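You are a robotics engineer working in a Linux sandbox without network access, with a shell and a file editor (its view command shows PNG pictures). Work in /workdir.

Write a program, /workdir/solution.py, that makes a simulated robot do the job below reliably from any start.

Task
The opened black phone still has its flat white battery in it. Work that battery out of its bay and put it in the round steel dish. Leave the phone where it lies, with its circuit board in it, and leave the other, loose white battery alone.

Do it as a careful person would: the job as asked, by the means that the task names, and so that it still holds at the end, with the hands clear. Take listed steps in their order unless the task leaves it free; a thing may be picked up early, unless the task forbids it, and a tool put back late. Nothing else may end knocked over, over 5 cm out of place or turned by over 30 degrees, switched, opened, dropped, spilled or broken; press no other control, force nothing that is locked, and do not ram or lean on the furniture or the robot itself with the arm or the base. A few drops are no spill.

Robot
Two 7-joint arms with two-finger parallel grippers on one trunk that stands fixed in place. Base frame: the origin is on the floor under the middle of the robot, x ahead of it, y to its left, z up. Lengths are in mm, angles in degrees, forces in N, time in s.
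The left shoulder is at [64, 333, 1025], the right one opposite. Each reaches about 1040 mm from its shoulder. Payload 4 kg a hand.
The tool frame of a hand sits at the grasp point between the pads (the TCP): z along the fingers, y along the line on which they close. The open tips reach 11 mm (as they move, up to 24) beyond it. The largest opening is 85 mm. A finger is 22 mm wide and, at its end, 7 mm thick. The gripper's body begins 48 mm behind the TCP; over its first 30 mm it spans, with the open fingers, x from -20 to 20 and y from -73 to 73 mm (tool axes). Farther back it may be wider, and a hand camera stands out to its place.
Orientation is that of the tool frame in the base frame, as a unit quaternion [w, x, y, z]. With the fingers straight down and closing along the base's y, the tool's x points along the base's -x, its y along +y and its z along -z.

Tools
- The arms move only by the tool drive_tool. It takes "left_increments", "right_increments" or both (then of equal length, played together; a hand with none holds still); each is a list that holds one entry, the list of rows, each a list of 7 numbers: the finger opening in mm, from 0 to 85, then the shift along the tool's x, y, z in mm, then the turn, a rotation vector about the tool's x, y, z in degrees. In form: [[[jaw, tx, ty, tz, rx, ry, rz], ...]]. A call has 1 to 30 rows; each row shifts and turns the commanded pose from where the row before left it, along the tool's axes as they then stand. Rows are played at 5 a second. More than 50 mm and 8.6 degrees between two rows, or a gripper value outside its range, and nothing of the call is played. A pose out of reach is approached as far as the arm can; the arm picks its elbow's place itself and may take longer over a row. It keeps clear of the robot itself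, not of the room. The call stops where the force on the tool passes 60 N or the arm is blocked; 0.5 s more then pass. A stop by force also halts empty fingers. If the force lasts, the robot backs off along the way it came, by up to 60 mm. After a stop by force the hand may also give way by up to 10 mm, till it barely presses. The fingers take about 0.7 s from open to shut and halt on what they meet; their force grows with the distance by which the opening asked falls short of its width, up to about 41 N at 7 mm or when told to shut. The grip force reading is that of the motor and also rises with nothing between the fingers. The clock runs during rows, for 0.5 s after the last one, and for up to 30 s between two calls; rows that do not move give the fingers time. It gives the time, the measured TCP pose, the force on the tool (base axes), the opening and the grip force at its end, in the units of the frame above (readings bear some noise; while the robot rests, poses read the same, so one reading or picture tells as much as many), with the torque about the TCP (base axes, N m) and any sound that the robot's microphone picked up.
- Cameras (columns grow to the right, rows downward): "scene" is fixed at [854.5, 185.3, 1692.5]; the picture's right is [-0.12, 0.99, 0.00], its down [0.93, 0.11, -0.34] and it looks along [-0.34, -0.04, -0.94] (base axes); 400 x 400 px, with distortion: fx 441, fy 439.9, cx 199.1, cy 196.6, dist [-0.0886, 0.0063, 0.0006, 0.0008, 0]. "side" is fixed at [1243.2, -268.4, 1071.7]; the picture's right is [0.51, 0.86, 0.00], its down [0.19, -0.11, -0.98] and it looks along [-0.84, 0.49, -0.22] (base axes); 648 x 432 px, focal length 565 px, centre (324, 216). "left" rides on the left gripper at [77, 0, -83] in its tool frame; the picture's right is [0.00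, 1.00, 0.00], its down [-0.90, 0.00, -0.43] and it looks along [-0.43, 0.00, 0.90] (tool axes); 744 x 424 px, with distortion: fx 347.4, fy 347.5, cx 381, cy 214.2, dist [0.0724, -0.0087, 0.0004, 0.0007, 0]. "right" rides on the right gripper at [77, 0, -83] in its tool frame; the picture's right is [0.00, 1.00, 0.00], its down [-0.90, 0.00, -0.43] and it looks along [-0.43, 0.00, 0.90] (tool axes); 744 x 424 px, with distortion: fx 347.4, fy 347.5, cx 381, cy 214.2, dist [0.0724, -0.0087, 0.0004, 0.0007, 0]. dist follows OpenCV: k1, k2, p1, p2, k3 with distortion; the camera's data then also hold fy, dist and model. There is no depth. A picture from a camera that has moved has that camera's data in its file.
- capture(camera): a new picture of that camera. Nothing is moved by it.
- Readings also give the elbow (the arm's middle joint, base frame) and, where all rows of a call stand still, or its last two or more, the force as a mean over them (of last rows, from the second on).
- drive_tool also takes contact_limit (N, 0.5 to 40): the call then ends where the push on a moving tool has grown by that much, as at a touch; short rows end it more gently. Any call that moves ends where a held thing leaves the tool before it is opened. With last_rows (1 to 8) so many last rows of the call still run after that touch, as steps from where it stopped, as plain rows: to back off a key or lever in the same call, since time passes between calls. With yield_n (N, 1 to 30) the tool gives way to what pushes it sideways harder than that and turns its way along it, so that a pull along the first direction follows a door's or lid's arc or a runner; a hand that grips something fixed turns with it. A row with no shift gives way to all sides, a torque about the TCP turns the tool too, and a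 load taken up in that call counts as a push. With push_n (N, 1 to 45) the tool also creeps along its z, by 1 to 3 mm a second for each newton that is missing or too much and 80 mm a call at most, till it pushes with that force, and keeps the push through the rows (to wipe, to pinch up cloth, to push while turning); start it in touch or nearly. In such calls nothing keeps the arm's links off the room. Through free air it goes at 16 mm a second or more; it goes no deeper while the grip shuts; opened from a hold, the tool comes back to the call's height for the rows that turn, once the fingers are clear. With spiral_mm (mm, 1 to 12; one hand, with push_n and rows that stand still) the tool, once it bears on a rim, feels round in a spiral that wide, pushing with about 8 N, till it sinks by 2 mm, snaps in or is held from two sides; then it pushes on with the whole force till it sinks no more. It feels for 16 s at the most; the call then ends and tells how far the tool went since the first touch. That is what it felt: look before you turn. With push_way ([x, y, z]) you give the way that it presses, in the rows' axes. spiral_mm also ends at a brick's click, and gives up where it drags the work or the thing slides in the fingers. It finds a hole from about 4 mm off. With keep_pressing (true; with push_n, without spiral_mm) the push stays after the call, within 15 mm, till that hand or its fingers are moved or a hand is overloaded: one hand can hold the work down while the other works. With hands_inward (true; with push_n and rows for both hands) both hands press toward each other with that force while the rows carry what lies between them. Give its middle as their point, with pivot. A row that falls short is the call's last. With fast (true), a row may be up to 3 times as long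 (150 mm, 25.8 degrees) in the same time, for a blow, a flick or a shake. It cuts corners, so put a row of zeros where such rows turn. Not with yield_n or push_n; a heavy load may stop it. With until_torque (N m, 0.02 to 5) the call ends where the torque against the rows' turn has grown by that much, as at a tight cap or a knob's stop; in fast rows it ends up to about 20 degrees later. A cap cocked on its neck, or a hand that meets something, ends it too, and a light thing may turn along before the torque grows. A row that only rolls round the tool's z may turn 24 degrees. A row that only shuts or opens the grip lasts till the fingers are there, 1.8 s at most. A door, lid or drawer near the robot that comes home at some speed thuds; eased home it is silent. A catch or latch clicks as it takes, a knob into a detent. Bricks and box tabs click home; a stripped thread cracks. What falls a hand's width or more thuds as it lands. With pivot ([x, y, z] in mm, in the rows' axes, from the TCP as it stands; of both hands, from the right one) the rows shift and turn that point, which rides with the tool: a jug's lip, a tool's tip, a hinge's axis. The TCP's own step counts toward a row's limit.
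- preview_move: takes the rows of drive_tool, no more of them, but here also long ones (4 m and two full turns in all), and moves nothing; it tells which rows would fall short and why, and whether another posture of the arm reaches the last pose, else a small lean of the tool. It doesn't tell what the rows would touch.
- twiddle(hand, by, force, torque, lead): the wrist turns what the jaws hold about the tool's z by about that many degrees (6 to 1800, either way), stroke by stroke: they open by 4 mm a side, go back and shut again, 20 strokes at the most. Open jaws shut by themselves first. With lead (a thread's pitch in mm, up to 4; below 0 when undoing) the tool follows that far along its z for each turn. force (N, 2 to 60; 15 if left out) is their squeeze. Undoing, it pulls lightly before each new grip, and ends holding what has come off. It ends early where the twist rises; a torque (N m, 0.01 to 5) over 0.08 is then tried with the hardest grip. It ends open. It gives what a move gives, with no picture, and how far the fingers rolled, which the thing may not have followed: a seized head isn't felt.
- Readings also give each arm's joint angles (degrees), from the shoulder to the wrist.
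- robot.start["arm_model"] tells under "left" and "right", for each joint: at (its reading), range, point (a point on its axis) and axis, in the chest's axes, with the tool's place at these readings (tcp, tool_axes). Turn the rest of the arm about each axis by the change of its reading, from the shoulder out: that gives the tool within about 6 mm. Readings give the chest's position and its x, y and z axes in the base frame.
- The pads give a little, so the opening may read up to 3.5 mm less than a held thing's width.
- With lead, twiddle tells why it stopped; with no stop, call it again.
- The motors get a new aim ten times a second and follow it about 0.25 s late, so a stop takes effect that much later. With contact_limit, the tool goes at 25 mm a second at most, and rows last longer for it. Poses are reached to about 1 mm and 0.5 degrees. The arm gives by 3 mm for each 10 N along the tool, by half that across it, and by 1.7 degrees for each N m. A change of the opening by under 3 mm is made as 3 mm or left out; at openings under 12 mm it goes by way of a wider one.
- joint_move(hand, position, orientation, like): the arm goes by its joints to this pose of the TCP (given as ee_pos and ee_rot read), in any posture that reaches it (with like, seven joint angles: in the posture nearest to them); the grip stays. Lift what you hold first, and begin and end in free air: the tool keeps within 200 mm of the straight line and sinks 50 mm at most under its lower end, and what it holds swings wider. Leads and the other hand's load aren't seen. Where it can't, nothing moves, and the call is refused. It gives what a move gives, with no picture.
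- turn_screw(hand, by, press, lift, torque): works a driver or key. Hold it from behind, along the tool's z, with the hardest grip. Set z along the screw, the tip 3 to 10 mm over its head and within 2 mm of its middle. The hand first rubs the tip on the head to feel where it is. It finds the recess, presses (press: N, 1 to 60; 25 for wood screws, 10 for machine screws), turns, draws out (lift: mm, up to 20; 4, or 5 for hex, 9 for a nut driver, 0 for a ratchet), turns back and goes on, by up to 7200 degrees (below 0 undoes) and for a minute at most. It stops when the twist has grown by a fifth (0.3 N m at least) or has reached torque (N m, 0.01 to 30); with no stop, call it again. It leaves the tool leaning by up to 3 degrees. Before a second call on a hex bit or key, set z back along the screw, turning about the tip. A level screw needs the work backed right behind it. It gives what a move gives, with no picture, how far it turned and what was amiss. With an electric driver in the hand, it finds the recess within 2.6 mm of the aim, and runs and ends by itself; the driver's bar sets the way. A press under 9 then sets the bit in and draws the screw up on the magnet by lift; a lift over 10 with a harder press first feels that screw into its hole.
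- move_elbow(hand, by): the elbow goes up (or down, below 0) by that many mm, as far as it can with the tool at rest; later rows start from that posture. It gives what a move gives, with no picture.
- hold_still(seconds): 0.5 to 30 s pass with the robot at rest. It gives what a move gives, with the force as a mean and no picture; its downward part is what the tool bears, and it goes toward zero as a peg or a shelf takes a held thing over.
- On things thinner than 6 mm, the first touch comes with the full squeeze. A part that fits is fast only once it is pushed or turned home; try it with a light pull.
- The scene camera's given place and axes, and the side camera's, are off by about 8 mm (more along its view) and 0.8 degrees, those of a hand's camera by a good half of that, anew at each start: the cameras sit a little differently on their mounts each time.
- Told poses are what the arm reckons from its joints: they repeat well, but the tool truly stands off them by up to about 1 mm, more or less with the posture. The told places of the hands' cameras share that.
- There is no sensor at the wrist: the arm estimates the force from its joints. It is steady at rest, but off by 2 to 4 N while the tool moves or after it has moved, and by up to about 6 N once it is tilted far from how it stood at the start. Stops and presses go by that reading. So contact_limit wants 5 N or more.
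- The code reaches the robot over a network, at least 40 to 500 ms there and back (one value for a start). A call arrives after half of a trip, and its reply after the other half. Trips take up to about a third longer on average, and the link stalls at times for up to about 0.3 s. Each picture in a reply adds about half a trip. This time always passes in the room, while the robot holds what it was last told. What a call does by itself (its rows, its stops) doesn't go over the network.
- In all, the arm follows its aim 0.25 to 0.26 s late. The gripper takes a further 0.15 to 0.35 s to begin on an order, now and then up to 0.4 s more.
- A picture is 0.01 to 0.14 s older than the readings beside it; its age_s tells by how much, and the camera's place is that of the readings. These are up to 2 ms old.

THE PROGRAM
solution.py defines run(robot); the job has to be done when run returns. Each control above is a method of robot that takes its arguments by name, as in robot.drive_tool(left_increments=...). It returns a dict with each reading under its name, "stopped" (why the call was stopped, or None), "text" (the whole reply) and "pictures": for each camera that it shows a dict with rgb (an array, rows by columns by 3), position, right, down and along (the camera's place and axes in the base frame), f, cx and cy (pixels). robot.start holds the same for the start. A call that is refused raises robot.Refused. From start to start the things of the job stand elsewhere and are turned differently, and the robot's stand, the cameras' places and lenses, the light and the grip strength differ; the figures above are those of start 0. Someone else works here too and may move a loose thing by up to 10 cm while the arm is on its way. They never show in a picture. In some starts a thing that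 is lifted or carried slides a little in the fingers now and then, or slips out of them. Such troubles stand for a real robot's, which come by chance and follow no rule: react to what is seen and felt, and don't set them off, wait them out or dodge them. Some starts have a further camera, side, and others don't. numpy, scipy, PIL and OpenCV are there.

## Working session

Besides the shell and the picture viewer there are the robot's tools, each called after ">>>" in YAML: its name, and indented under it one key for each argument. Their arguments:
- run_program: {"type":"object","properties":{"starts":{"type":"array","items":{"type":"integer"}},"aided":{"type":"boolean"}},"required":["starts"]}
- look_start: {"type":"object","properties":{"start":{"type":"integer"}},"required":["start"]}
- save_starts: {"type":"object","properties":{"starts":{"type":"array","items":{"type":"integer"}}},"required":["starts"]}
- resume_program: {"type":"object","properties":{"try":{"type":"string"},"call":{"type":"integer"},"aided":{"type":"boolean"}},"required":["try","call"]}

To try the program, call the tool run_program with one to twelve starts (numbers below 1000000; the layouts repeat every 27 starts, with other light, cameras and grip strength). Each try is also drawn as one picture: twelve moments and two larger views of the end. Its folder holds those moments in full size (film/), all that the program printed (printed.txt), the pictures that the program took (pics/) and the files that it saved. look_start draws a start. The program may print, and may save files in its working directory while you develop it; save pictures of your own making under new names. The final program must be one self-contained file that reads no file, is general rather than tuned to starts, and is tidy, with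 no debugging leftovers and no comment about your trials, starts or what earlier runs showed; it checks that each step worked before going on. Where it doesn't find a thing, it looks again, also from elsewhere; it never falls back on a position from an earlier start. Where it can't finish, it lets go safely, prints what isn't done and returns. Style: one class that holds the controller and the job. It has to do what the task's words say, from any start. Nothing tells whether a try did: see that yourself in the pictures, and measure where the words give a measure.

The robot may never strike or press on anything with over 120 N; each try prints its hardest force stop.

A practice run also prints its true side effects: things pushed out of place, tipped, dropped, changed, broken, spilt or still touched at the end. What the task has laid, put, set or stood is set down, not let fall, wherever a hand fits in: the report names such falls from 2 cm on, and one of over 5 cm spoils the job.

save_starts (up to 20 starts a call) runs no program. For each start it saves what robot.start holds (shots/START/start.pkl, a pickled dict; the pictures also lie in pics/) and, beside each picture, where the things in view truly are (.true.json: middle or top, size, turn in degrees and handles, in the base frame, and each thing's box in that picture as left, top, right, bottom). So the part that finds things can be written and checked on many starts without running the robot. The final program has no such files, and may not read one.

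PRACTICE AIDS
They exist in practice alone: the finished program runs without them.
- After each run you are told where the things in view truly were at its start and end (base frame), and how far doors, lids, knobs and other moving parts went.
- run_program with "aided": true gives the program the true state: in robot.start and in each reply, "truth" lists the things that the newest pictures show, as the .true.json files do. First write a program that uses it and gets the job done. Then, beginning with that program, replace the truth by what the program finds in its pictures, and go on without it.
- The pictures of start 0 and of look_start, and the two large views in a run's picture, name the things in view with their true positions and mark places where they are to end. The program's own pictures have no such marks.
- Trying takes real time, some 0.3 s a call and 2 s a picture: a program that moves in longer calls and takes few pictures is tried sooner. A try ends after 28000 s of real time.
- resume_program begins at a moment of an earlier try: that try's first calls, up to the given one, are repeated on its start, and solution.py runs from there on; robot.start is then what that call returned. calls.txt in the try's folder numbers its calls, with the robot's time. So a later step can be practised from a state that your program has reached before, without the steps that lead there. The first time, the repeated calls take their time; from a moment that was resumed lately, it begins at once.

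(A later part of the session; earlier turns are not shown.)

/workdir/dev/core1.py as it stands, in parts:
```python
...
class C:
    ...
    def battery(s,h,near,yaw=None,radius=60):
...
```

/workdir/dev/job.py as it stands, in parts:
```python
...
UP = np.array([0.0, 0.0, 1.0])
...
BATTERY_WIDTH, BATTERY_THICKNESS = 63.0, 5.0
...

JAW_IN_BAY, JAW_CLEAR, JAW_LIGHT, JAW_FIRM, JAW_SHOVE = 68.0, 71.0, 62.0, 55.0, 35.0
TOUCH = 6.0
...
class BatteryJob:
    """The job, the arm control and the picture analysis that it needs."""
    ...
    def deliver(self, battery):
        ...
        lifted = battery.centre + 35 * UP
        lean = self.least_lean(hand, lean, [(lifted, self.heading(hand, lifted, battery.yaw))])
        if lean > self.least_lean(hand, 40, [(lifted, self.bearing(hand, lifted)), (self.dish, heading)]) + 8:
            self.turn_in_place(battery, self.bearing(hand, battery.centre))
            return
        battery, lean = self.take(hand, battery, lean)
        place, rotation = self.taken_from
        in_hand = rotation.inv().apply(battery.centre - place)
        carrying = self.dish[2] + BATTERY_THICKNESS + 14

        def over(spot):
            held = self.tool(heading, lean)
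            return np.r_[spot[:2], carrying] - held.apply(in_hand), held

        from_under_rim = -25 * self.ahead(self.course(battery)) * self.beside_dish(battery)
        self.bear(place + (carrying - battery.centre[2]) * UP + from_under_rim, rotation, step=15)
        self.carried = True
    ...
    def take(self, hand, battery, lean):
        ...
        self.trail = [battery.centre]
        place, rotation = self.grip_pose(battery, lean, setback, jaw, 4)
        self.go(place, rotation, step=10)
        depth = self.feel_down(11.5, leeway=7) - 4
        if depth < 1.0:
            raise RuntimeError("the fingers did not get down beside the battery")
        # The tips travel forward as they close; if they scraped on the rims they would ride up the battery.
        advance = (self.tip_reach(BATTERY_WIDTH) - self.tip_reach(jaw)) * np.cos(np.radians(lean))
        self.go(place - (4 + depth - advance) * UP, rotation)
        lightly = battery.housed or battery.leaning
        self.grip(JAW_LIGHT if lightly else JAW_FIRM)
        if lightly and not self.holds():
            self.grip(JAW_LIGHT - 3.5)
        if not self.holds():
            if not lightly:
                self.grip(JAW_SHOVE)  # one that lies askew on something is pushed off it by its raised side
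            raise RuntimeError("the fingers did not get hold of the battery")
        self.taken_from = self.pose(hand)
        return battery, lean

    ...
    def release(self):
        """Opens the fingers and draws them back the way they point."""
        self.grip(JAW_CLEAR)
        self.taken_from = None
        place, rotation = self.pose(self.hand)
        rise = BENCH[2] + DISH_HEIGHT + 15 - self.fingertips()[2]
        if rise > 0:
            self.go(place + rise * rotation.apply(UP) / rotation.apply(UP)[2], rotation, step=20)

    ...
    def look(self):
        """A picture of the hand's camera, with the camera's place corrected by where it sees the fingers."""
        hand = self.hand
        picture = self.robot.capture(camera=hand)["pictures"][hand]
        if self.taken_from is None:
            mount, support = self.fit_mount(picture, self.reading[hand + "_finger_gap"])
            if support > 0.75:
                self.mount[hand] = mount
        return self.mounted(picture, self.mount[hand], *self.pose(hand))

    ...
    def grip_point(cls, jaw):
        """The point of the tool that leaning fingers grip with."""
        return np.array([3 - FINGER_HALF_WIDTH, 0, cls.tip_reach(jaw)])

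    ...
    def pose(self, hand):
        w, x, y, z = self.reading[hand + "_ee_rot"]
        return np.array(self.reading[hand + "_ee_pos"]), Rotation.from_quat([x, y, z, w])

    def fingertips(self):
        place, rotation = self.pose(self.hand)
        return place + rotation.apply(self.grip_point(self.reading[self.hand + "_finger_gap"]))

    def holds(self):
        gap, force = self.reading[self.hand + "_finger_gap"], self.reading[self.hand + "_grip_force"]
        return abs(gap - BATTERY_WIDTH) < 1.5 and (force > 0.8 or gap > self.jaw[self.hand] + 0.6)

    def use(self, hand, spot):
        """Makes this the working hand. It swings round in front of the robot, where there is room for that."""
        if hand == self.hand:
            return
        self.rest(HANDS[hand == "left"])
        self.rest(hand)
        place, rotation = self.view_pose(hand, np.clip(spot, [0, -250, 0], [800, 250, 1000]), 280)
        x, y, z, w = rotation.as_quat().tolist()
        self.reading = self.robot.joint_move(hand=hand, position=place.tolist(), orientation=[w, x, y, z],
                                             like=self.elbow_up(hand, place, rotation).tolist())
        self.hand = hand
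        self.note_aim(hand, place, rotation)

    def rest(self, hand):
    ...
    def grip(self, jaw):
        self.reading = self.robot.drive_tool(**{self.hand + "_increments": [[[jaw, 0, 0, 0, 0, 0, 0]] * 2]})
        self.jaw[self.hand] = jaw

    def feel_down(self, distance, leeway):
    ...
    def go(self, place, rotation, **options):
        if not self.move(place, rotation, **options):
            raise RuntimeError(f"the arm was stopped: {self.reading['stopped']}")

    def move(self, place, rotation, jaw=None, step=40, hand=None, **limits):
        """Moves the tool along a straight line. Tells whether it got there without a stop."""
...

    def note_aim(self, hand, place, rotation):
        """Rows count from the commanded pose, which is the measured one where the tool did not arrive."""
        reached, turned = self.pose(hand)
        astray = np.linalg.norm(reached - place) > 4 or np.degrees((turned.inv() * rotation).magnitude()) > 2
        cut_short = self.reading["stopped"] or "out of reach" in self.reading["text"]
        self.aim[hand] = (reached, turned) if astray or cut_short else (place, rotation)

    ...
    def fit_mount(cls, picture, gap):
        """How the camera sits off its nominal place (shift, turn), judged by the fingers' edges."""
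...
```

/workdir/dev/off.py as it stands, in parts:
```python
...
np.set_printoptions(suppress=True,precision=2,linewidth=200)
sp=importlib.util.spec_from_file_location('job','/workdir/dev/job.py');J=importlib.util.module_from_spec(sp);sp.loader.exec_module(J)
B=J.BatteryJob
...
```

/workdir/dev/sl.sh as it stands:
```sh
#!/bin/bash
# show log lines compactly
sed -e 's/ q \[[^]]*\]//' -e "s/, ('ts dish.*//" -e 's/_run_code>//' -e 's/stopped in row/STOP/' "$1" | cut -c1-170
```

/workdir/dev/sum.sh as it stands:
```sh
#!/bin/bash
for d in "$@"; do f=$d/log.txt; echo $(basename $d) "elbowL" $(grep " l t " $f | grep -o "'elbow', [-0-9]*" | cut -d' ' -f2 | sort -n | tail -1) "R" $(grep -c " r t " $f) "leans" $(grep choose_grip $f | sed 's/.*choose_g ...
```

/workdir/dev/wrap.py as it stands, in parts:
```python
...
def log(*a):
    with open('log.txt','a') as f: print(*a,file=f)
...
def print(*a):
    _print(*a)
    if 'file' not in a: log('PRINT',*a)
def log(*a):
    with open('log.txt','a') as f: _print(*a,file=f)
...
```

```bash
cd /workdir && dev/sum.sh runs/030*
```

```text
030_start106 elbowL 355 R 26 leans (18,0) (18,0) (41,0) hard 0
030_start12 elbowL 339 R 1 leans (18,0) (20,0) hard 0
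030_start13 elbowL 370 R 29 leans (18,0) (18,0) (30,0) hard 0
030_start14 elbowL 357 R 16 leans (18,0) (32,0) hard 0
030_start15 elbowL 340 R 26 leans (18,0) (18,0) (20,0) hard 0
030_start16 elbowL 347 R 16 leans (18,0) (24,0) hard 0
030_start17 elbowL 365 R 26 leans (18,0) (18,0) (26,0) hard 0
030_start18 elbowL 395 R 16 leans (18,0) (20,0) hard 0
030_start21 elbowL 386 R 16 leans (18,0) (22,0) hard 0
030_start22 elbowL 362 R 1 leans (18,0) (18,0) (20,0) hard 0
030_start23 elbowL 355 R 1 leans (18,0) (20,0) (20,0) hard 0
030_start24 elbowL 362 R 1 leans (18,0) (20,0) hard 0
```

```bash
cd /workdir && dev/sl.sh runs/030_start15/log.txt | sed -n 8,62p | cut -c1-150
```

```text
7 find_phone_battery>search_spots cap scene 
8 look_at>use>rest l t 19.0 [449.6, 270.2, 1059.7] F [0.7, 0.2, -0.4] gap 85.3 0.0  
9 find_phone_battery>look_at>use r t 28.7 [688.6, -155.6, 941.2] F [0.6, -1.1, -0.1] gap 85.3 0.0  
10 find_phone_battery>look_at r t 29.8 [688.6, -156.4, 911.5] F [0.1, -0.9, -0.5] gap 85.3 0.1  
11 find_phone_battery>look_at>look cap right 
      see_battery (array([ 723.9, -143.1,  769.6]), array([88.6,  0.5, -0.1]), True)
      choose_grip (18, 0)
12 unseat>turn_in_place>take r t 35.0 [723.4, -148.6, 843.3] F [0.5, -1.7, 1.1] gap 68.4 0.1  
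13 unseat>turn_in_place>take r t 36.3 [723.9, -148.3, 813.0] F [-0.3, -1.0, 1.1] gap 68.4 0.1  
14 turn_in_place>take>look cap right 
      see_battery (array([ 723.5, -142.7,  769. ]), array([88.4, -0.7, -0. ]), True)
15 unseat>turn_in_place>take r t 39.0 [724.1, -140.2, 792.5] F [1.1, -1.2, 1.2] gap 68.4 0.0  
16 turn_in_place>take>feel_down r t 40.7 [724.2, -140.4, 785.4] F [0.4, -1.6, 7.0] gap 68.7 1.7  
17 unseat>turn_in_place>take r t 41.8 [724.2, -140.3, 785.5] F [1.9, -1.1, 5.3] gap 68.4 1.0  
18 turn_in_place>take>grip r t 44.5 [723.6, -140.2, 782.9] F [2.5, -0.8, 2.7] gap 73.7 10.1  
19 turn_in_place>take>grip r t 45.5 [723.2, -140.3, 783.3] F [1.5, -1.3, 3.2] gap 73.1 34.0  
PRINT Trying again: the fingers did not get hold of the battery.
20 let_go>release>grip r t 47.2 [723.3, -140.2, 783.0] F [0.8, -1.0, 2.6] gap 73.7 19.5  
21 let_go>release r t 48.7 [722.6, -156.3, 829.7] F [0.8, -1.9, -0.2] gap 73.7 20.6  
22 find_battery_again>look_at r t 51.6 [691.8, -151.2, 881.9] F [-0.7, -2.0, -1.8] gap 85.3 0.1  
23 find_battery_again>look_at>look cap right 
      see_battery (array([ 717.8, -156.1,  769.1]), array([76.8, -0.3, -0.1]), True)
      choose_grip (18, 0)
24 unseat>turn_in_place>take r t 55.9 [715.8, -162.1, 842.3] F [1.2, -0.9, 1.2] gap 68.4 0.1  
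25 unseat>turn_in_place>take r t 57.2 [716.4, -161.5, 812.4] F [0.6, -0.8, 0.4] gap 68.4 0.1  
26 turn_in_place>take>look cap right 
      see_battery (array([ 717.4, -156.6,  768.8]), array([76.8, -0.7, -0.1]), True)
27 unseat>turn_in_place>take r t 60.0 [717.4, -154.7, 792.7] F [2.2, -1.1, 0.5] gap 68.4 0.1  
28 turn_in_place>take>feel_down r t 61.8 [717.7, -154.7, 786.0] F [2.4, -1.0, 2.4] gap 68.4 0.3 STOP 5 (right hand): the force on the tool changed by 
29 unseat>turn_in_place>take r t 62.8 [718.3, -154.0, 786.8] F [1.8, -1.6, 0.8] gap 68.4 0.1  
30 turn_in_place>take>grip r t 64.4 [718.5, -154.0, 787.1] F [1.8, -1.2, 1.7] gap 62.9 2.5  
31 unseat>turn_in_place>bear r t 66.0 [718.5, -153.4, 794.6] F [2.3, -1.4, -2.4] gap 62.9 1.7  
32 unseat>turn_in_place>bear r t 69.7 [719.9, -156.2, 795.0] F [-1.5, 0.1, -3.2] gap 62.9 1.8  
33 unseat>turn_in_place>bear r t 71.0 [720.6, -156.2, 790.2] F [-1.3, 0.5, -1.2] gap 62.9 1.8  
34 turn_in_place>release>grip r t 72.6 [720.5, -156.2, 790.2] F [-1.5, 0.3, -1.5] gap 70.8 0.0  
35 unseat>turn_in_place>release r t 74.1 [708.7, -148.0, 834.7] F [-0.3, 0.0, -2.2] gap 70.8 0.1  
36 find_battery_again>look_at r t 76.5 [687.0, -163.6, 881.0] F [-0.2, -0.1, -1.0] gap 84.7 0.1  
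37 find_battery_again>look_at>look cap right 
      see_battery (array([ 718.1, -154.9,  771.5]), array([146.7,   0.4,  -0. ]), False)
      plan_crossing (np.float64(66.26078571345765), array([700.1,  66.6, 802.7]), 20)
38 take>use>rest r t 81.3 [450.8, -380.0, 1059.9] F [-1.1, -0.9, -2.1] gap 84.7 0.1  
39 deliver>take>use l t 85.3 [692.5, -135.9, 943.2] F [-0.8, 1.0, 2.0] gap 85.3 0.0  
      choose_grip (20, 0)
40 deliver>take l t 87.0 [712.0, -150.8, 843.9] F [-1.2, 0.4, 0.6] gap 71.3 0.1  
41 deliver>take l t 88.3 [712.6, -151.7, 814.0] F [-0.1, 0.0, 2.7] gap 71.3 0.1  
42 deliver>take>look cap left 
      see_battery (array([ 717.1, -155.3,  771.8]), array([146.8,   1. ,  -0.2]), False)
43 deliver>take l t 90.9 [718.5, -156.1, 795.0] F [-0.6, 0.5, 0.4] gap 71.3 0.0  
44 deliver>take>feel_down l t 92.6 [718.8, -156.3, 783.2] F [-1.0, -0.1, 0.7] gap 71.3 0.0  
45 deliver>take l t 93.7 [718.8, -156.4, 785.8] F [-0.6, -0.4, -0.1] gap 71.3 0.0  
46 deliver>take>grip l t 95.2 [718.7, -156.4, 785.7] F [-0.6, -0.5, 0.1] gap 62.9 26.7  
47 deliver>bear l t 96.9 [718.5, -156.3, 835.0] F [0.2, -0.5, -0.8] gap 62.9 26.5  
48 deliver>bear l t 100.4 [700.6, 68.4, 835.5] F [1.9, -0.2, -1.9] gap 62.9 26.6  
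49 deliver>bear l t 102.5 [761.2, 204.9, 835.1] F [0.1, 0.3, -2.1] gap 62.9 26.9  
50 deliver>look cap left 
```

```bash
cd /workdir && for d in 030_start12 030_start17 030_start18 030_start22 030_start23 030_start106 027_start8 027_start3; do echo == $d; dev/sl.sh runs/$d/log.txt | grep -B6 "PRINT Trying" | cut -c1-140 | sed -e 's/ t [0-9.]* / /' -e 's/(left hand)//' -e 's/(right hand)//'; done
```

```text
== 030_start12
33 deliver>bear l [707.9, 306.7, 836.1] F [0.8, -1.1, 0.2] gap 62.6 19.5  
34 deliver>look cap left 
      fit_rim [706.2 304.9 801.7] 0.49000000953674316
35 deliver>bear l [706.5, 306.4, 835.7] F [1.5, 0.4, 2.1] gap 62.6 19.6  
36 deliver>feel_down l [706.4, 306.2, 815.1] F [2.3, 0.6, 2.9] gap 52.5 0.1 STOP 8 : the held thing left the tool; the com
37 deliver>feel_down l [707.5, 306.1, 800.7] F [-0.6, -1.0, 3.7] gap 55.6 0.0 STOP 8 : the force on the tool changed by as
PRINT Trying again: the battery slipped out over the dish.
== 030_start17
      see_battery (array([ 722.7, -199.8,  768. ]), array([88.4, -0.9,  0. ]), True)
15 unseat>turn_in_place>take r [723.2, -197.4, 792.0] F [-1.0, -0.2, -0.5] gap 68.4 0.0  
16 turn_in_place>take>feel_down r [722.7, -197.8, 785.7] F [0.2, -0.2, 1.0] gap 68.4 0.1 STOP 5 : the force on the tool c
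17 unseat>turn_in_place>take r [723.0, -197.8, 786.8] F [0.2, -0.2, 0.0] gap 68.4 0.0  
18 turn_in_place>take>grip r [723.0, -197.8, 787.7] F [-0.3, -1.2, 1.0] gap 62.8 21.4 STOP 2 : the held thing left the to
19 unseat>turn_in_place>bear r [723.5, -197.7, 796.0] F [-0.8, -0.9, 0.8] gap 62.4 0.1 STOP 4 : the held thing left the t
PRINT Trying again: the battery slipped out.
== 030_start18
32 deliver>take>feel_down l [675.4, -141.3, 782.6] F [0.0, -0.1, 1.4] gap 71.3 0.1  
33 deliver>take l [675.3, -140.9, 784.9] F [-0.1, 0.5, -1.7] gap 71.3 0.1  
34 deliver>take>grip l [675.3, -140.9, 784.7] F [-0.2, 0.4, -1.7] gap 62.9 23.4  
35 deliver>bear l [675.5, -140.9, 835.9] F [2.5, 1.0, -0.9] gap 62.9 23.1  
36 deliver>bear l [695.1, 202.6, 836.4] F [0.7, 0.8, -1.4] gap 62.9 23.2  
37 deliver>bear l [703.9, 353.0, 836.3] F [0.9, 1.6, -1.5] gap 54.5 0.0 STOP 6 : the held thing left the tool; the comman 
PRINT Trying again: the battery slipped out.
== 030_start22
      see_battery (array([652.5, -17.7, 769.3]), array([88.4,  0.5, -0. ]), True)
13 unseat>turn_in_place>take l [652.6, -19.7, 792.8] F [-0.1, 0.4, -1.1] gap 68.5 0.0  
14 turn_in_place>take>feel_down l [652.9, -20.1, 785.8] F [-0.2, 0.1, 4.2] gap 68.8 1.3  
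15 unseat>turn_in_place>take l [652.9, -20.3, 785.9] F [0.2, -0.2, 3.1] gap 68.8 1.2  
16 turn_in_place>take>grip l [653.5, -19.9, 787.5] F [0.4, 0.6, 1.0] gap 62.9 11.2 STOP 2 : the held thing left the tool; 
17 unseat>turn_in_place>bear l [654.2, -19.8, 795.4] F [-0.7, 0.7, -0.6] gap 70.7 2.5 STOP 4 : the held thing left the too
PRINT Trying again: the battery slipped out.
== 030_start23
      see_battery (array([639.3, -18.7, 771.8]), array([158.5,   0.7,  -0.4]), False)
27 deliver>take l [641.1, -19.4, 794.4] F [0.7, -0.2, 2.0] gap 70.7 0.0  
28 deliver>take>feel_down l [640.9, -19.3, 783.7] F [0.3, 1.4, 2.2] gap 70.7 0.1  
29 deliver>take l [640.8, -19.3, 785.8] F [0.9, 0.4, 0.2] gap 70.7 0.0  
30 deliver>take>grip l [640.8, -19.4, 786.2] F [0.7, 0.6, 0.6] gap 63.3 21.5  
31 deliver>bear l [640.7, -19.6, 838.6] F [-0.5, 1.2, 0.4] gap 52.5 0.1 STOP 5 : the held thing left the tool; the comman 
PRINT Trying again: the battery slipped out.
== 030_start106
      see_battery (array([ 672.1, -184.6,  767.9]), array([88.7, -1. , -0.1]), True)
15 unseat>turn_in_place>take r [671.9, -182.1, 791.7] F [-0.5, -1.1, 0.2] gap 67.9 0.1  
16 turn_in_place>take>feel_down r [672.3, -182.0, 785.2] F [-1.0, -1.8, 1.1] gap 68.2 0.6 STOP 5 : the force on the tool 
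17 unseat>turn_in_place>take r [672.2, -182.0, 786.0] F [-1.0, -1.8, -0.5] gap 67.9 0.1  
18 turn_in_place>take>grip r [672.5, -182.3, 786.9] F [-1.2, -0.2, 0.5] gap 62.6 2.1 STOP 2 : the held thing left the too
19 unseat>turn_in_place>bear r [672.8, -182.2, 795.4] F [-0.9, -1.4, -0.3] gap 61.9 0.0  
PRINT Trying again: the battery slipped out.
== 027_start8
14 unseat>turn_in_place>take r [722.4, -166.4, 792.0] F [1.3, 0.9, 1.7] gap 68.3 0.0  
15 turn_in_place>take>feel_down r [722.9, -166.1, 785.4] F [-0.5, 0.2, 6.6] gap 68.3 0.9  
16 unseat>turn_in_place>take r [723.2, -166.1, 786.4] F [1.5, 0.1, 0.3] gap 68.3 0.0  
17 turn_in_place>take>grip r [722.6, -166.6, 787.7] F [1.6, -0.5, 0.6] gap 62.7 3.2 STOP 2 : the held thing left the tool
18 unseat>turn_in_place>bear r [722.4, -167.0, 794.4] F [1.3, -0.3, -0.1] gap 63.3 1.7 STOP 4 : the held thing left the t
19 unseat>turn_in_place>bear r [723.4, -166.3, 795.5] F [0.5, -0.7, 0.0] gap 61.9 0.0  
PRINT Trying again: the battery slipped out.
== 027_start3
26 deliver>take l [675.2, -50.2, 793.7] F [-1.3, -2.4, 1.0] gap 70.7 0.0  
27 deliver>take>feel_down l [674.6, -50.2, 782.8] F [-0.8, -2.6, 2.7] gap 70.7 0.6  
28 deliver>take l [674.2, -50.1, 784.6] F [-0.9, -1.2, 1.4] gap 70.7 0.0  
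29 deliver>take>grip l [674.5, -50.1, 785.3] F [-1.6, -1.1, 3.1] gap 62.7 42.0  
30 deliver>bear l [674.5, -50.1, 828.9] F [-2.1, -1.3, -1.7] gap 62.7 41.7  
31 deliver>bear l [697.1, 11.6, 828.9] F [-0.8, -1.5, 1.0] gap 52.0 0.1 STOP 6 : the held thing left the tool; the comman 
PRINT Trying again: the battery slipped out.
--
      see_battery (array([687.5, -11.3, 771.4]), array([ 5. , -1.2,  0.1]), False)
39 deliver>take l [689.8, -11.3, 793.8] F [-2.5, -1.1, 0.0] gap 71.2 0.1  
40 deliver>take>feel_down l [689.7, -11.7, 784.1] F [-1.5, -0.1, 4.0] gap 71.2 1.4  
41 deliver>take l [689.7, -11.4, 785.7] F [-0.6, -0.4, 0.5] gap 71.2 0.1  
42 deliver>take>grip l [689.4, -11.2, 786.9] F [-0.6, -2.4, 2.9] gap 62.7 41.8  
43 deliver>bear l [689.9, -11.3, 829.8] F [-0.6, -0.5, -0.8] gap 55.3 0.7 STOP 4 : the held thing left the tool; the comma
PRINT Trying again: the battery slipped out.
```

```bash
cd /workdir && cat > dev/pinch.py <<'E'
import re,sys,glob
for pat in sys.argv[1:]:
  for d in sorted(glob.glob(pat)):
    try:L=open(d+'/log.txt').read().split('\n')
    except: continue
    def P(l):
        m=re.search(r' ([lr]) t [\d.]+ \[([^\]]*)\] F \[([^\]]*)\] gap ([\d.]+) ([\d.]+)',l)
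        return m and dict(h=m[1],p=eval(m[2]),F=eval(m[3]),g=float(m[4]),f=float(m[5]),s='stopped' in l)
    for i,l in enumerate(L):
        if 'turn_in_place>take>feel_down' in l and 'feel_down' not in L[i+1] and 'unseat' in L[i-1]:
            a=[P(x) for x in L[i-1:i+6]]
            if None in a[:4]: print(d[5:],'?');continue
            end=next((x for x in L[i:] if 'PRINT' in x or 'release>grip' in x),'')
            print(f"{d[5:]:15}",a[1]['h'],f"touch {a[1]['p'][2]} {'S' if a[1]['s'] else '-'} F{a[1]['F'][2]-a[0]['F'][2]:4.1f} g{a[1]['g']} | up {a[2]['p'][2]-a[1]['p'][2]:.1f} F{a[2]['F'][2]-a[0]['F'][2]:4.1f} | grip {a[3]['p'][2]-a[2]['p'][2]:4.1f} g{a[3]['g']} {a[3]['f']:4.1f} {'S' if a[3]['s'] else '-'}",'FAIL' if 'PRINT' in end else 'ok')
E
python dev/pinch.py 'runs/021*' 'runs/024*' 'runs/026*' 'runs/027_start[2-9]' 'runs/027_start1?' 'runs/028*' 'runs/029*' 'runs/030*'
```

```text
021_start0      l touch 786.0 - F 4.5 g68.4 | up 0.4 F 0.5 | grip  1.6 g62.8  1.7 - ok
021_start20     l touch 785.5 - F 5.5 g68.8 | up 0.8 F 0.6 | grip  1.1 g62.9  1.0 - ok
021_start25     r touch 786.1 S F 0.6 g68.4 | up 1.0 F-0.8 | grip  0.5 g62.8  2.0 - ok
021_start47     l touch 785.4 - F 4.3 g69.2 | up 1.2 F-0.5 | grip  0.9 g62.8  0.9 S FAIL
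021_start47     l touch 785.1 - F 2.8 g68.4 | up 1.0 F-1.5 | grip  1.1 g63.2  2.0 - ok
021_start52     r touch 785.5 S F 0.4 g68.4 | up 1.0 F-1.0 | grip  0.6 g62.7  1.7 - ok
021_start79     r touch 785.8 S F 1.0 g68.4 | up 1.0 F-0.5 | grip  0.5 g62.8  1.7 - ok
024_start19     r touch 785.5 S F 0.9 g68.3 | up 0.7 F-0.2 | grip  0.8 g62.7  2.5 - ok
024_start6      l touch 784.7 S F 1.4 g68.4 | up 1.0 F 0.1 | grip  0.5 g62.8  1.4 - ok
024_start6      l touch 780.5 - F 0.4 g68.4 | up 1.9 F-0.7 | grip -0.1 g63.1  1.7 - ok
024_start79     r touch 785.9 S F 0.4 g68.4 | up 1.0 F-1.2 | grip  0.5 g62.8  1.9 - ok
026_start0      l touch 785.6 - F 4.7 g68.8 | up 0.9 F 0.7 | grip  1.2 g62.8  1.8 - ok
026_start19     r touch 785.3 S F 1.0 g68.3 | up 1.4 F 0.7 | grip  0.4 g62.7  2.3 - ok
026_start19     l touch 781.5 - F 0.8 g68.0 | up 1.0 F-0.3 | grip  0.3 g62.7  2.5 - ok
026_start6      l touch 784.6 S F 1.5 g68.4 | up 1.0 F 0.2 | grip  0.8 g62.8  1.2 - ok
027_start2      l touch 785.7 S F 0.6 g68.5 | up 1.0 F-0.8 | grip  0.5 g62.7  1.7 - ok
027_start3      l touch 785.4 S F 0.8 g68.3 | up 1.1 F-0.4 | grip  0.6 g62.7  2.5 - ok
027_start4      r touch 785.5 - F 5.9 g68.8 | up 1.4 F-1.1 | grip  0.3 g62.8  3.2 - ok
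027_start5      r touch 785.8 S F 1.1 g68.4 | up 1.0 F-0.4 | grip  0.7 g62.8  2.2 - ok
027_start7      l touch 785.3 - F 4.3 g68.8 | up 0.9 F-0.1 | grip  1.0 g62.7  2.1 - ok
027_start8      r touch 785.4 - F 4.9 g68.3 | up 1.0 F-1.4 | grip  1.3 g62.7  3.2 S FAIL
027_start8      r touch 785.5 - F 2.9 g68.3 | up 1.0 F-1.9 | grip  0.8 g62.7  4.4 - ok
027_start9      r touch 785.4 S F 2.0 g68.4 | up 0.8 F 0.7 | grip  0.8 g62.8  1.8 - ok
027_start10     l touch 786.2 S F 1.3 g68.4 | up 1.2 F-0.2 | grip  0.5 g62.9  2.2 - ok
027_start11     r touch 785.8 - F 4.7 g68.8 | up 0.7 F 0.0 | grip  1.1 g62.7  1.6 - ok
028_start1      l touch 785.9 S F 2.2 g68.5 | up 1.0 F 1.8 | grip  0.9 g62.9 34.7 - ok
028_start26     l touch 785.4 S F 2.9 g68.3 | up 1.0 F 1.7 | grip  0.5 g62.9  1.1 - ok
029_start1      l touch 785.9 - F 4.2 g68.8 | up 0.2 F 3.0 | grip  1.5 g62.9 34.1 S FAIL
029_start1      l touch 785.3 - F 2.7 g68.5 | up -0.1 F 2.9 | grip  2.3 g62.9  3.7 S ok
029_start11     r touch 786.2 S F 1.8 g68.5 | up 1.0 F 0.3 | grip  0.5 g62.7  1.3 - ok
029_start7      l touch 785.7 S F 1.6 g68.5 | up 1.2 F-0.1 | grip  0.5 g62.7  2.0 - ok
030_start106    r touch 785.2 S F 0.9 g68.2 | up 0.8 F-0.7 | grip  0.9 g62.6  2.1 S FAIL
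030_start106    r touch 784.9 S F 0.8 g68.2 | up 0.9 F-0.8 | grip  0.8 g62.6  1.7 S ok
030_start12     l touch 785.9 S F 1.4 g68.2 | up 1.0 F 0.0 | grip  0.5 g62.6  1.4 - ok
030_start13     r touch 785.6 - F 4.8 g68.2 | up 0.0 F 4.7 | grip  1.6 g62.8  1.0 S ok
030_start13     r touch 785.0 - F 4.5 g68.6 | up 0.2 F 2.1 | grip  2.6 g71.8  1.2 S ok
030_start14     r touch 785.8 S F 1.7 g68.4 | up 0.8 F 0.6 | grip  0.5 g62.8  2.2 - ok
030_start15     r touch 785.4 - F 5.8 g68.7 | up 0.1 F 4.1 | grip -2.6 g73.7 10.1 - FAIL
030_start15     r touch 786.0 S F 1.9 g68.4 | up 0.8 F 0.3 | grip  0.3 g62.9  2.5 - ok
030_start16     r touch 786.8 S F 1.6 g68.4 | up 0.9 F 0.3 | grip  0.7 g62.9  1.4 - ok
030_start17     r touch 785.7 S F 1.5 g68.4 | up 1.1 F 0.5 | grip  0.9 g62.8 21.4 S FAIL
030_start17     r touch 785.5 S F 2.7 g68.4 | up 1.4 F 0.6 | grip  0.4 g62.8  2.4 - ok
030_start18     r touch 785.1 - F 3.1 g68.7 | up 0.1 F 3.8 | grip  1.4 g62.9  2.1 - ok
030_start21     r touch 786.7 S F 2.6 g68.3 | up 0.8 F 1.4 | grip  0.4 g62.7  3.0 - ok
030_start22     l touch 785.8 - F 5.3 g68.8 | up 0.1 F 4.2 | grip  1.6 g62.9 11.2 S FAIL
030_start22     l touch 786.3 S F 2.9 g68.1 | up 0.7 F 1.4 | grip  0.4 g62.9  2.8 - ok
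030_start23     l touch 786.4 S F 1.8 g68.5 | up 1.1 F 0.5 | grip  0.7 g62.9  1.3 - ok
030_start24     l touch 785.6 - F 4.5 g68.7 | up 0.1 F 3.5 | grip  1.6 g62.9  4.8 - ok
```

```bash
cd /workdir && dev/sl.sh runs/030_start13/log.txt | sed -n 17,50p | cut -c1-150 | sed -e 's/ t [0-9.]* / /' -e 's/(right hand)//'; grep -m1 "take>grip" runs/030_start13/log.txt | cut -c1-400
```

```text
14 turn_in_place>take>look cap right 
      see_battery (array([ 772.7, -168.1,  768.5]), array([88.4, -0.9, -0.1]), True)
15 unseat>turn_in_place>take r [772.9, -165.6, 793.2] F [-0.5, 0.7, -0.3] gap 68.2 0.1  
16 turn_in_place>take>feel_down r [773.5, -165.3, 785.6] F [-1.2, 1.0, 4.5] gap 68.2 0.4  
17 unseat>turn_in_place>take r [773.2, -165.3, 785.6] F [0.5, 1.2, 4.4] gap 68.2 0.2  
18 turn_in_place>take>grip r [772.6, -166.8, 787.2] F [0.4, 0.9, 1.4] gap 62.8 1.0 STOP 2 : the held thing left the tool; the comma
19 unseat>turn_in_place>bear r [772.5, -167.3, 794.4] F [0.4, 0.6, -2.2] gap 62.8 1.1  
20 unseat>turn_in_place>bear r [773.7, -170.0, 794.3] F [0.9, 0.6, -0.3] gap 62.8 0.1  
21 unseat>turn_in_place>bear r [774.6, -169.5, 791.5] F [0.5, 0.9, 2.6] gap 62.8 0.7  
22 turn_in_place>release>grip r [774.4, -170.5, 789.5] F [1.9, 1.7, 1.7] gap 71.0 0.9  
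23 unseat>turn_in_place>release r [760.1, -165.7, 833.5] F [0.8, 1.4, -0.2] gap 71.0 0.1  
24 find_battery_again>look_at r [739.9, -177.0, 880.1] F [2.1, 0.0, -1.2] gap 85.0 0.0  
25 find_battery_again>look_at>look cap right 
      see_battery (array([ 773.1, -168.7,  770.5]), array([85.6,  1.9,  0.1]), True)
      choose_grip (18, 0)
26 unseat>turn_in_place>take r [772.6, -174.2, 843.2] F [-1.0, 0.8, -0.8] gap 68.2 0.0  
27 unseat>turn_in_place>take r [772.4, -174.9, 812.3] F [-0.5, 1.1, 0.9] gap 68.2 0.1  
28 turn_in_place>take>look cap right 
      see_battery (array([ 772.5, -168.6,  770.5]), array([85.7,  0.9,  0.7]), True)
29 unseat>turn_in_place>take r [772.0, -166.3, 792.5] F [-0.8, -0.8, 0.2] gap 68.2 0.0  
30 turn_in_place>take>feel_down r [772.4, -166.5, 785.0] F [-2.6, 2.3, 4.7] gap 68.6 1.2  
31 unseat>turn_in_place>take r [772.4, -166.5, 785.2] F [-1.6, 2.5, 2.3] gap 68.6 0.6  
32 turn_in_place>take>grip r [773.0, -166.8, 787.8] F [0.2, 0.6, -0.1] gap 71.8 1.2 STOP 2 : the held thing left the tool; the comm
33 turn_in_place>take>grip r [773.0, -167.0, 787.4] F [-0.3, 0.3, 0.5] gap 63.2 19.4  
34 unseat>turn_in_place>bear r [772.9, -168.8, 795.8] F [0.1, 2.5, -2.2] gap 63.2 19.8  
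35 unseat>turn_in_place>bear r [775.0, -170.7, 796.2] F [1.3, 1.3, -0.6] gap 63.2 19.3  
36 unseat>turn_in_place>bear r [774.9, -170.6, 790.6] F [1.6, 1.3, -0.4] gap 63.2 19.6  
37 turn_in_place>release>grip r [775.0, -170.6, 790.9] F [1.6, 1.2, 0.3] gap 71.4 0.0  
38 unseat>turn_in_place>release r [762.0, -165.3, 835.4] F [0.2, 0.5, -1.8] gap 71.4 0.0  
39 find_battery_again>look_at r [740.4, -177.9, 882.2] F [0.8, 0.8, -1.2] gap 85.0 0.0  
40 find_battery_again>look_at>look cap right 
      see_battery (array([ 774.9, -170.3,  771.4]), array([155.4,   0.2,  -0.1]), False)
      plan_crossing (np.float64(33.26005917944651), array([764.8, 212.5, 803. ]), 27)
41 take>use>rest r [447.7, -379.5, 1059.9] F [0.2, 0.2, -1.3] gap 85.0 0.1  
18 turn_in_place>take>grip r t 45.2 [772.6, -166.8, 787.2] F [0.4, 0.9, 1.4] gap 62.8 1.0 q [1, 76, -26, 26, 8, 77, 80, 'elbow', -332] stopped in row 2 (right hand): the held thing left the tool; the comma 
```

```bash
cd /workdir && python - <<'E'
p='dev/job.py';s=open(p).read()
def rep(a,b):
    global s
    assert s.count(a)==1,(a,s.count(a));s=s.replace(a,b)
rep('''        self.go(place - (4 + depth - advance) * UP, rotation)
        lightly = battery.housed or battery.leaning
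        self.grip(JAW_LIGHT if lightly else JAW_FIRM)
        if lightly and not self.holds():
            self.grip(JAW_LIGHT - 3.5)
        if not self.holds():
            if not lightly:
                self.grip(JAW_SHOVE)  # one that lies askew on something is pushed off it by its raised side
            raise RuntimeError("the fingers did not get hold of the battery")
''','''        self.go(place - (4 + depth - advance - 0.5 * battery.housed) * UP, rotation)
        lightly = battery.housed or battery.leaning
        self.grip(JAW_LIGHT if lightly else JAW_FIRM)
        if not self.holds() and self.gap() < BATTERY_WIDTH:
            # Closing further also pushes a battery that lies askew off the thing under it.
            self.grip(JAW_LIGHT - 3.5 if lightly else JAW_SHOVE)
        if not self.holds():
            raise RuntimeError("the fingers did not get hold of the battery")
''')
rep('''        self.grip(JAW_CLEAR)
        self.taken_from = None
''','''        self.grip(np.clip(self.gap() + 8, JAW_CLEAR, 85))
        self.taken_from = None
''')
rep('''            mount, support = self.fit_mount(picture, self.reading[hand + "_finger_gap"])
''','''            mount, support = self.fit_mount(picture, self.gap())
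''')
rep('''    def fingertips(self):
        place, rotation = self.pose(self.hand)
        return place + rotation.apply(self.grip_point(self.reading[self.hand + "_finger_gap"]))

    def holds(self):
        gap, force = self.reading[self.hand + "_finger_gap"], self.reading[self.hand + "_grip_force"]
        return abs(gap - BATTERY_WIDTH) < 1.5 and (force > 0.8 or gap > self.jaw[self.hand] + 0.6)
''','''    def gap(self):
        return self.reading[self.hand + "_finger_gap"]

    def fingertips(self):
        place, rotation = self.pose(self.hand)
        return place + rotation.apply(self.grip_point(self.gap()))

    def holds(self):
        squeezes = self.reading[self.hand + "_grip_force"] > 0.8 or self.gap() > self.jaw[self.hand] + 0.6
        return squeezes and abs(self.gap() - BATTERY_WIDTH) < 1.5
''')
rep('''        self.reading = self.robot.drive_tool(**{self.hand + "_increments": [[[jaw, 0, 0, 0, 0, 0, 0]] * 2]})
        self.jaw[self.hand] = jaw
''','''        self.move(*self.aim[self.hand], jaw=float(jaw))
''')
rep('''        astray = np.linalg.norm(reached - place) > 4 or np.degrees((turned.inv() * rotation).magnitude()) > 2
''','''        astray = np.linalg.norm(reached - place) > 9 or np.degrees((turned.inv() * rotation).magnitude()) > 3
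''')
rep('JAW_SHOVE = 68.0,','JAW_SHOVE = 67.0,')
rep('BATTERY_THICKNESS + 14','BATTERY_THICKNESS + 13')
open(p,'w').write(s)
E
grep -n "astray" dev/job.py; cat dev/job.py dev/wrap.py > solution.py
```

```text
569:        astray = np.linalg.norm(reached - place) > 9 or np.degrees((turned.inv() * rotation).magnitude()) > 3
571:        self.aim[hand] = (reached, turned) if astray or cut_short else (place, rotation)
```

```bash
cd /workdir && python - <<'E'
p='dev/job.py';s=open(p).read()
def rep(a,b):
    global s
    assert s.count(a)==1,(a,s.count(a));s=s.replace(a,b)
rep('''        self.note_aim(hand, place, rotation)
        return not''','''        self.note_aim(hand, place, rotation, pressing=bool(limits))
        return not''')
rep('''    def note_aim(self, hand, place, rotation):''','''    def note_aim(self, hand, place, rotation, pressing=False):''')
rep('''        astray = np.linalg.norm(reached - place) > 9 or np.degrees((turned.inv() * rotation).magnitude()) > 3
''','''        astray = np.linalg.norm(reached - place) > 2.5 or np.degrees((turned.inv() * rotation).magnitude()) > 1.2
''')
rep('''if astray or cut_short else''','''if cut_short or (astray and not pressing) else''')
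open(p,'w').write(s)
E
cat >> dev/wrap.py <<'E'
_na=BatteryJob.note_aim
def note_aim(s,hand,place,rotation,pressing=False):
    _na(s,hand,place,rotation,pressing)
    if s.aim[hand][0] is not place and not s.reading['stopped']: log('      RESYNC',s.aim[hand][0]-place,round(np.degrees((s.aim[hand][1].inv()*rotation).magnitude()),1))
BatteryJob.note_aim=note_aim
E
cat dev/job.py dev/wrap.py > solution.py
```

```text
(no output)
```

>>> run_program:
  starts: [15,13,22,17,106,8,1]
  aided: true

```text
start 15: the program ran to its end; ended at 99 s after 48 calls; force stops 0; side effects: none; picture: runs/031_start15/film.png
truly, at the start (base frame, mm): phone battery middle [723.0, -141.0, 767.0], turned -92.0 degrees; steel parts dish middle [761.0, 204.0, 781.0], turned -92.0 degrees; opened phone middle [723.0, -128.0, 765.0], turned -92.0 degrees; sprung arm of the tweezers middle [706.0, -272.0, 767.0], turned to 4.2 degrees (shut 4.0, open 0.0); steel tweezers middle [707.0, -270.0, 763.0], turned 52.0 degrees; main board middle [725.0, -73.0, 766.0], turned -92.0 degrees
truly, at the end (base frame, mm): phone battery middle [762.0, 206.0, 776.0], turned -113.0 degrees; steel parts dish middle [761.0, 204.0, 781.0], turned -92.0 degrees; steel tweezers middle [707.0, -270.0, 763.0], turned 52.0 degrees; sprung arm of the tweezers middle [706.0, -272.0, 767.0], turned to 4.2 degrees (shut 4.0, open 0.0)
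truly, parts that move: sprung arm of the tweezers turns from 4 (shut) to 0 (open) degrees: 4.2 at the start, 4.2 to 4.2 on the way, 4.2 at the end; screwdriver swivel cap turns from 0 (shut) to 360 (open) degrees: -0 at the start, -0 to -0 on the way, -0 at the end
The battery lies in the dish.

start 13: the program ran to its end; ended at 100 s after 48 calls; force stops 0; side effects: none; picture: runs/031_start13/film.png
truly, at the start (base frame, mm): phone battery middle [773.0, -166.0, 767.0], turned -92.0 degrees; steel parts dish middle [890.0, 294.0, 781.0], turned 143.0 degrees
truly, at the end (base frame, mm): phone battery middle [892.0, 296.0, 776.0], turned -147.0 degrees; steel parts dish middle [890.0, 294.0, 781.0], turned 143.0 degrees; steel tweezers middle [757.0, -295.0, 763.0], turned 52.0 degrees; sprung arm of the tweezers middle [756.0, -297.0, 767.0], turned to 4.2 degrees (shut 4.0, open 0.0)
truly, parts that move: sprung arm of the tweezers turns from 4 (shut) to 0 (open) degrees: 4.2 at the start, 4.2 to 4.2 on the way, 4.2 at the end; screwdriver swivel cap turns from 0 (shut) to 360 (open) degrees: -0 at the start, -0 to -0 on the way, -0 at the end
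The battery lies in the dish.

start 22: the program ran to its end; ended at 75 s after 44 calls; force stops 0; side effects: none; picture: runs/031_start22/film.png
truly, at the start (base frame, mm): phone battery middle [652.0, -16.0, 767.0], turned -92.0 degrees; steel parts dish middle [667.0, 258.0, 781.0], turned 54.0 degrees; sprung arm of the tweezers middle [635.0, -147.0, 767.0], turned to 4.2 degrees (shut 4.0, open 0.0); steel tweezers middle [637.0, -145.0, 763.0], turned 52.0 degrees; camera gasket middle [661.0, 143.0, 763.0], turned -58.0 degrees; opened phone middle [652.0, -3.0, 765.0], turned -92.0 degrees; pry tool middle [705.0, -140.0, 763.0], turned -126.0 degrees
truly, at the end (base frame, mm): phone battery middle [667.0, 255.0, 776.0], turned 87.0 degrees; steel parts dish middle [667.0, 258.0, 781.0], turned 54.0 degrees; camera gasket middle [661.0, 143.0, 763.0], turned -58.0 degrees; steel tweezers middle [637.0, -145.0, 763.0], turned 52.0 degrees; board screw middle [651.0, 55.0, 764.0], turned -92.0 degrees; sprung arm of the tweezers middle [635.0, -147.0, 767.0], turned to 4.2 degrees (shut 4.0, open 0.0); main board middle [654.0, 52.0, 766.0], turned -92.0 degrees; back cover middle [740.0, -245.0, 761.0], turned -180.0 degrees; inner frame middle [744.0, -242.0, 766.0], turned 179.0 degrees; speaker cover middle [732.0, 100.0, 763.0], turned -104.0 degrees
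truly, parts that move: sprung arm of the tweezers turns from 4 (shut) to 0 (open) degrees: 4.2 at the start, 4.2 to 4.2 on the way, 4.2 at the end; screwdriver swivel cap turns from 0 (shut) to 360 (open) degrees: -0 at the start, -0 to -0 on the way, -0 at the end
The battery lies in the dish.

start 17: the program ran to its end; ended at 120 s after 60 calls; force stops 0; side effects: none; picture: runs/031_start17/film.png
truly, at the start (base frame, mm): phone battery middle [723.0, -198.0, 767.0], turned -92.0 degrees; steel parts dish middle [757.0, 141.0, 781.0], turned -15.0 degrees; sprung arm of the tweezers middle [706.0, -329.0, 767.0], turned to 4.2 degrees (shut 4.0, open 0.0); steel tweezers middle [708.0, -327.0, 763.0], turned 52.0 degrees; opened phone middle [723.0, -185.0, 765.0], turned -92.0 degrees; main board middle [725.0, -129.0, 766.0], turned -92.0 degrees; pry tool middle [776.0, -322.0, 763.0], turned -126.0 degrees; repair mat middle [775.0, -207.0, 762.0], turned -90.0 degrees; camera gasket middle [732.0, -39.0, 763.0], turned -58.0 degrees; cleaning brush middle [838.0, -265.0, 772.0], turned -118.0 degrees; screwdriver swivel cap middle [834.0, -357.0, 770.0], turned to -0.0 degrees (shut 0.0, open 360.0); speaker cover middle [803.0, -82.0, 763.0], turned -104.0 degrees; precision screwdriver middle [864.0, -304.0, 770.0], turned -120.0 degrees; back cover middle [811.0, -427.0, 761.0], turned -179.0 degrees; inner frame middle [815.0, -424.0, 766.0], turned 179.0 degrees; fingerprint sensor middle [839.0, -113.0, 763.0], turned -94.0 degrees
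truly, at the end (base frame, mm): phone battery middle [759.0, 143.0, 776.0], turned -123.0 degrees; steel parts dish middle [757.0, 141.0, 781.0], turned -15.0 degrees; steel tweezers middle [708.0, -327.0, 763.0], turned 52.0 degrees; sprung arm of the tweezers middle [706.0, -329.0, 767.0], turned to 4.2 degrees (shut 4.0, open 0.0); pry tool middle [776.0, -322.0, 763.0], turned -126.0 degrees; opened phone middle [723.0, -185.0, 765.0], turned -92.0 degrees
truly, parts that move: sprung arm of the tweezers turns from 4 (shut) to 0 (open) degrees: 4.2 at the start, 4.2 to 4.2 on the way, 4.2 at the end; screwdriver swivel cap turns from 0 (shut) to 360 (open) degrees: -0 at the start, -0 to -0 on the way, -0 at the end
Trying again: the battery slipped out.
The battery lies in the dish.

start 106: the program ran to its end; ended at 99 s after 48 calls; force stops 0; side effects: none; picture: runs/031_start106/film.png
truly, at the start (base frame, mm): phone battery middle [673.0, -183.0, 767.0], turned -92.0 degrees; steel parts dish middle [941.0, 60.0, 781.0], turned 92.0 degrees; sprung arm of the tweezers middle [656.0, -314.0, 767.0], turned to 4.2 degrees (shut 4.0, open 0.0); steel tweezers middle [657.0, -312.0, 763.0], turned 52.0 degrees; opened phone middle [673.0, -170.0, 765.0], turned -92.0 degrees; main board middle [675.0, -115.0, 766.0], turned -92.0 degrees; pry tool middle [726.0, -307.0, 763.0], turned -126.0 degrees; repair mat middle [725.0, -192.0, 762.0], turned -90.0 degrees; camera gasket middle [682.0, -24.0, 763.0], turned -58.0 degrees; screwdriver swivel cap middle [784.0, -342.0, 770.0], turned to -0.0 degrees (shut 0.0, open 360.0); cleaning brush middle [788.0, -250.0, 772.0], turned -118.0 degrees; back cover middle [761.0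, -412.0, 761.0], turned -180.0 degrees; precision screwdriver middle [814.0, -290.0, 770.0], turned -120.0 degrees; inner frame middle [765.0, -409.0, 766.0], turned 179.0 degrees; speaker cover middle [753.0, -67.0, 763.0], turned -104.0 degrees; fingerprint sensor middle [789.0, -98.0, 763.0], turned -94.0 degrees
truly, at the end (base frame, mm): phone battery middle [945.0, 61.0, 776.0], turned 179.0 degrees; steel parts dish middle [941.0, 60.0, 781.0], turned 92.0 degrees; sprung arm of the tweezers middle [656.0, -314.0, 767.0], turned to 4.2 degrees (shut 4.0, open 0.0); steel tweezers middle [657.0, -312.0, 763.0], turned 52.0 degrees; pry tool middle [726.0, -307.0, 763.0], turned -126.0 degrees; opened phone middle [673.0, -170.0, 765.0], turned -92.0 degrees; back cover middle [761.0, -412.0, 761.0], turned -180.0 degrees; inner frame middle [765.0, -409.0, 766.0], turned 179.0 degrees; swollen battery middle [625.0, -649.0, 764.0], turned -82.0 degrees; screwdriver swivel cap middle [784.0, -342.0, 770.0], turned to -0.0 degrees (shut 0.0, open 360.0)
truly, parts that move: sprung arm of the tweezers turns from 4 (shut) to 0 (open) degrees: 4.2 at the start, 4.2 to 4.2 on the way, 4.2 at the end; screwdriver swivel cap turns from 0 (shut) to 360 (open) degrees: -0 at the start, -0 to -0 on the way, -0 at the end
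The battery lies in the dish.

start 8: the program ran to its end; ended at 109 s after 48 calls; force stops 0; side effects: none; picture: runs/031_start8/film.png
truly, at the start (base frame, mm): phone battery middle [723.0, -167.0, 767.0], turned -92.0 degrees; steel parts dish middle [737.0, 144.0, 781.0], turned 168.0 degrees; sprung arm of the tweezers middle [706.0, -298.0, 767.0], turned to 4.2 degrees (shut 4.0, open 0.0); opened phone middle [723.0, -154.0, 765.0], turned -92.0 degrees; steel tweezers middle [708.0, -296.0, 763.0], turned 52.0 degrees; main board middle [725.0, -98.0, 766.0], turned -92.0 degrees
truly, at the end (base frame, mm): phone battery middle [737.0, 146.0, 776.0], turned -111.0 degrees; steel parts dish middle [737.0, 144.0, 781.0], turned 168.0 degrees; steel tweezers middle [708.0, -296.0, 763.0], turned 52.0 degrees; sprung arm of the tweezers middle [706.0, -298.0, 767.0], turned to 4.2 degrees (shut 4.0, open 0.0); pry tool middle [776.0, -291.0, 763.0], turned -126.0 degrees
truly, parts that move: sprung arm of the tweezers turns from 4 (shut) to 0 (open) degrees: 4.2 at the start, 4.2 to 4.2 on the way, 4.2 at the end; screwdriver swivel cap turns from 0 (shut) to 360 (open) degrees: -0 at the start, -0 to -0 on the way, -0 at the end
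The battery lies in the dish.

start 1: the program ran to its end; ended at 84 s after 44 calls; force stops 0; side effects: none; picture: runs/031_start1/film.png
truly, at the start (base frame, mm): phone battery middle [723.0, 59.0, 767.0], turned -92.0 degrees; steel parts dish middle [710.0, 423.0, 781.0], turned 104.0 degrees; swollen battery middle [675.0, -649.0, 764.0], turned -82.0 degrees
truly, at the end (base frame, mm): phone battery middle [712.0, 421.0, 776.0], turned 92.0 degrees; steel parts dish middle [710.0, 423.0, 781.0], turned 104.0 degrees; camera gasket middle [732.0, 218.0, 763.0], turned -58.0 degrees; main board middle [725.0, 127.0, 766.0], turned -92.0 degrees
truly, parts that move: sprung arm of the tweezers turns from 4 (shut) to 0 (open) degrees: 4.2 at the start, 4.2 to 4.2 on the way, 4.2 at the end; screwdriver swivel cap turns from 0 (shut) to 360 (open) degrees: -0 at the start, -0 to -0 on the way, -0 at the end
The battery lies in the dish.
```

```bash
cd /workdir && python dev/pinch.py 'runs/031*'; grep -B1 RESYNC runs/031*/log.txt | cut -c1-130 | head -30
```

```text
031_start1      l touch 785.9 - F 4.6 g67.7 | up 1.6 F 0.1 | grip  0.4 g62.9  2.4 - ok
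031_start106    r touch 785.5 S F 1.8 g67.2 | up 0.8 F 0.4 | grip  0.3 g62.6  1.2 - ok
031_start13     r touch 785.9 S F 1.8 g67.1 | up 1.1 F-0.4 | grip  0.4 g62.8  2.4 - ok
031_start15     r touch 786.1 S F 0.6 g67.3 | up 1.2 F-0.7 | grip  0.2 g62.9  2.1 - ok
031_start17     r touch 786.0 S F 1.2 g67.2 | up 1.0 F 0.3 | grip  0.4 g62.8  1.6 - ok
031_start22     l touch 786.4 S F 2.0 g67.3 | up 1.2 F 0.9 | grip  0.0 g62.9  2.6 - ok
031_start8      r touch 786.2 S F 0.9 g67.2 | up 0.7 F-0.6 | grip  0.4 g62.7  2.5 - ok
runs/031_start15/log.txt-26 take>use>rest r t 58.1 [448.8, -381.1, 1057.5] F [-0.1, 0.4, -0.5] gap 84.7 0.0 q [-21, -3, -2, 113, -
runs/031_start15/log.txt:      RESYNC [-1.2 -1.1 -2.5] 0.4
```

```bash
cd /workdir && dev/sl.sh runs/031_start17/log.txt | grep -B7 "PRINT Trying" | cut -c1-140; grep -h -A1 "deliver>look cap" runs/027*/log.txt runs/03*/log.txt | grep fit_rim | awk '{printf "%.2f ", $NF}'
```

```text
30 deliver>take>look cap left [('battery', [724.0, -200.0, 769.0], 159.0, 0)
      see_battery (array([ 722.2, -197.7,  770.9]), array([158.6,   0.9,  -0.4]), False)
31 deliver>take l t 69.1 [722.1, -197.2, 794.5] F [1.7, -0.1, -1.8] gap 71.2 0.0  
32 deliver>take>feel_down l t 70.8 [722.7, -197.7, 783.3] F [1.1, 2.1, -0.6] gap 71.2 0.4  
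33 deliver>take l t 72.0 [722.5, -197.6, 785.7] F [2.3, 1.1, -2.1] gap 71.2 0.0  
34 deliver>take>grip l t 74.1 [722.4, -197.6, 785.8] F [1.7, 1.0, -1.0] gap 62.8 26.8  
35 deliver>bear l t 75.8 [722.2, -197.7, 834.1] F [3.1, 0.9, -1.7] gap 52.4 0.0 STOP 5 (left hand): the held thing left the tool; the comman
PRINT Trying again: the battery slipped out.
0.60 0.60 0.60 0.60 0.61 0.57 0.60 0.60 0.58 0.49 0.60 0.59 0.61 0.61 0.60 0.60 0.49 0.61 0.61 0.54 0.58 0.60 0.61 0.61 0.50 0.61 
```

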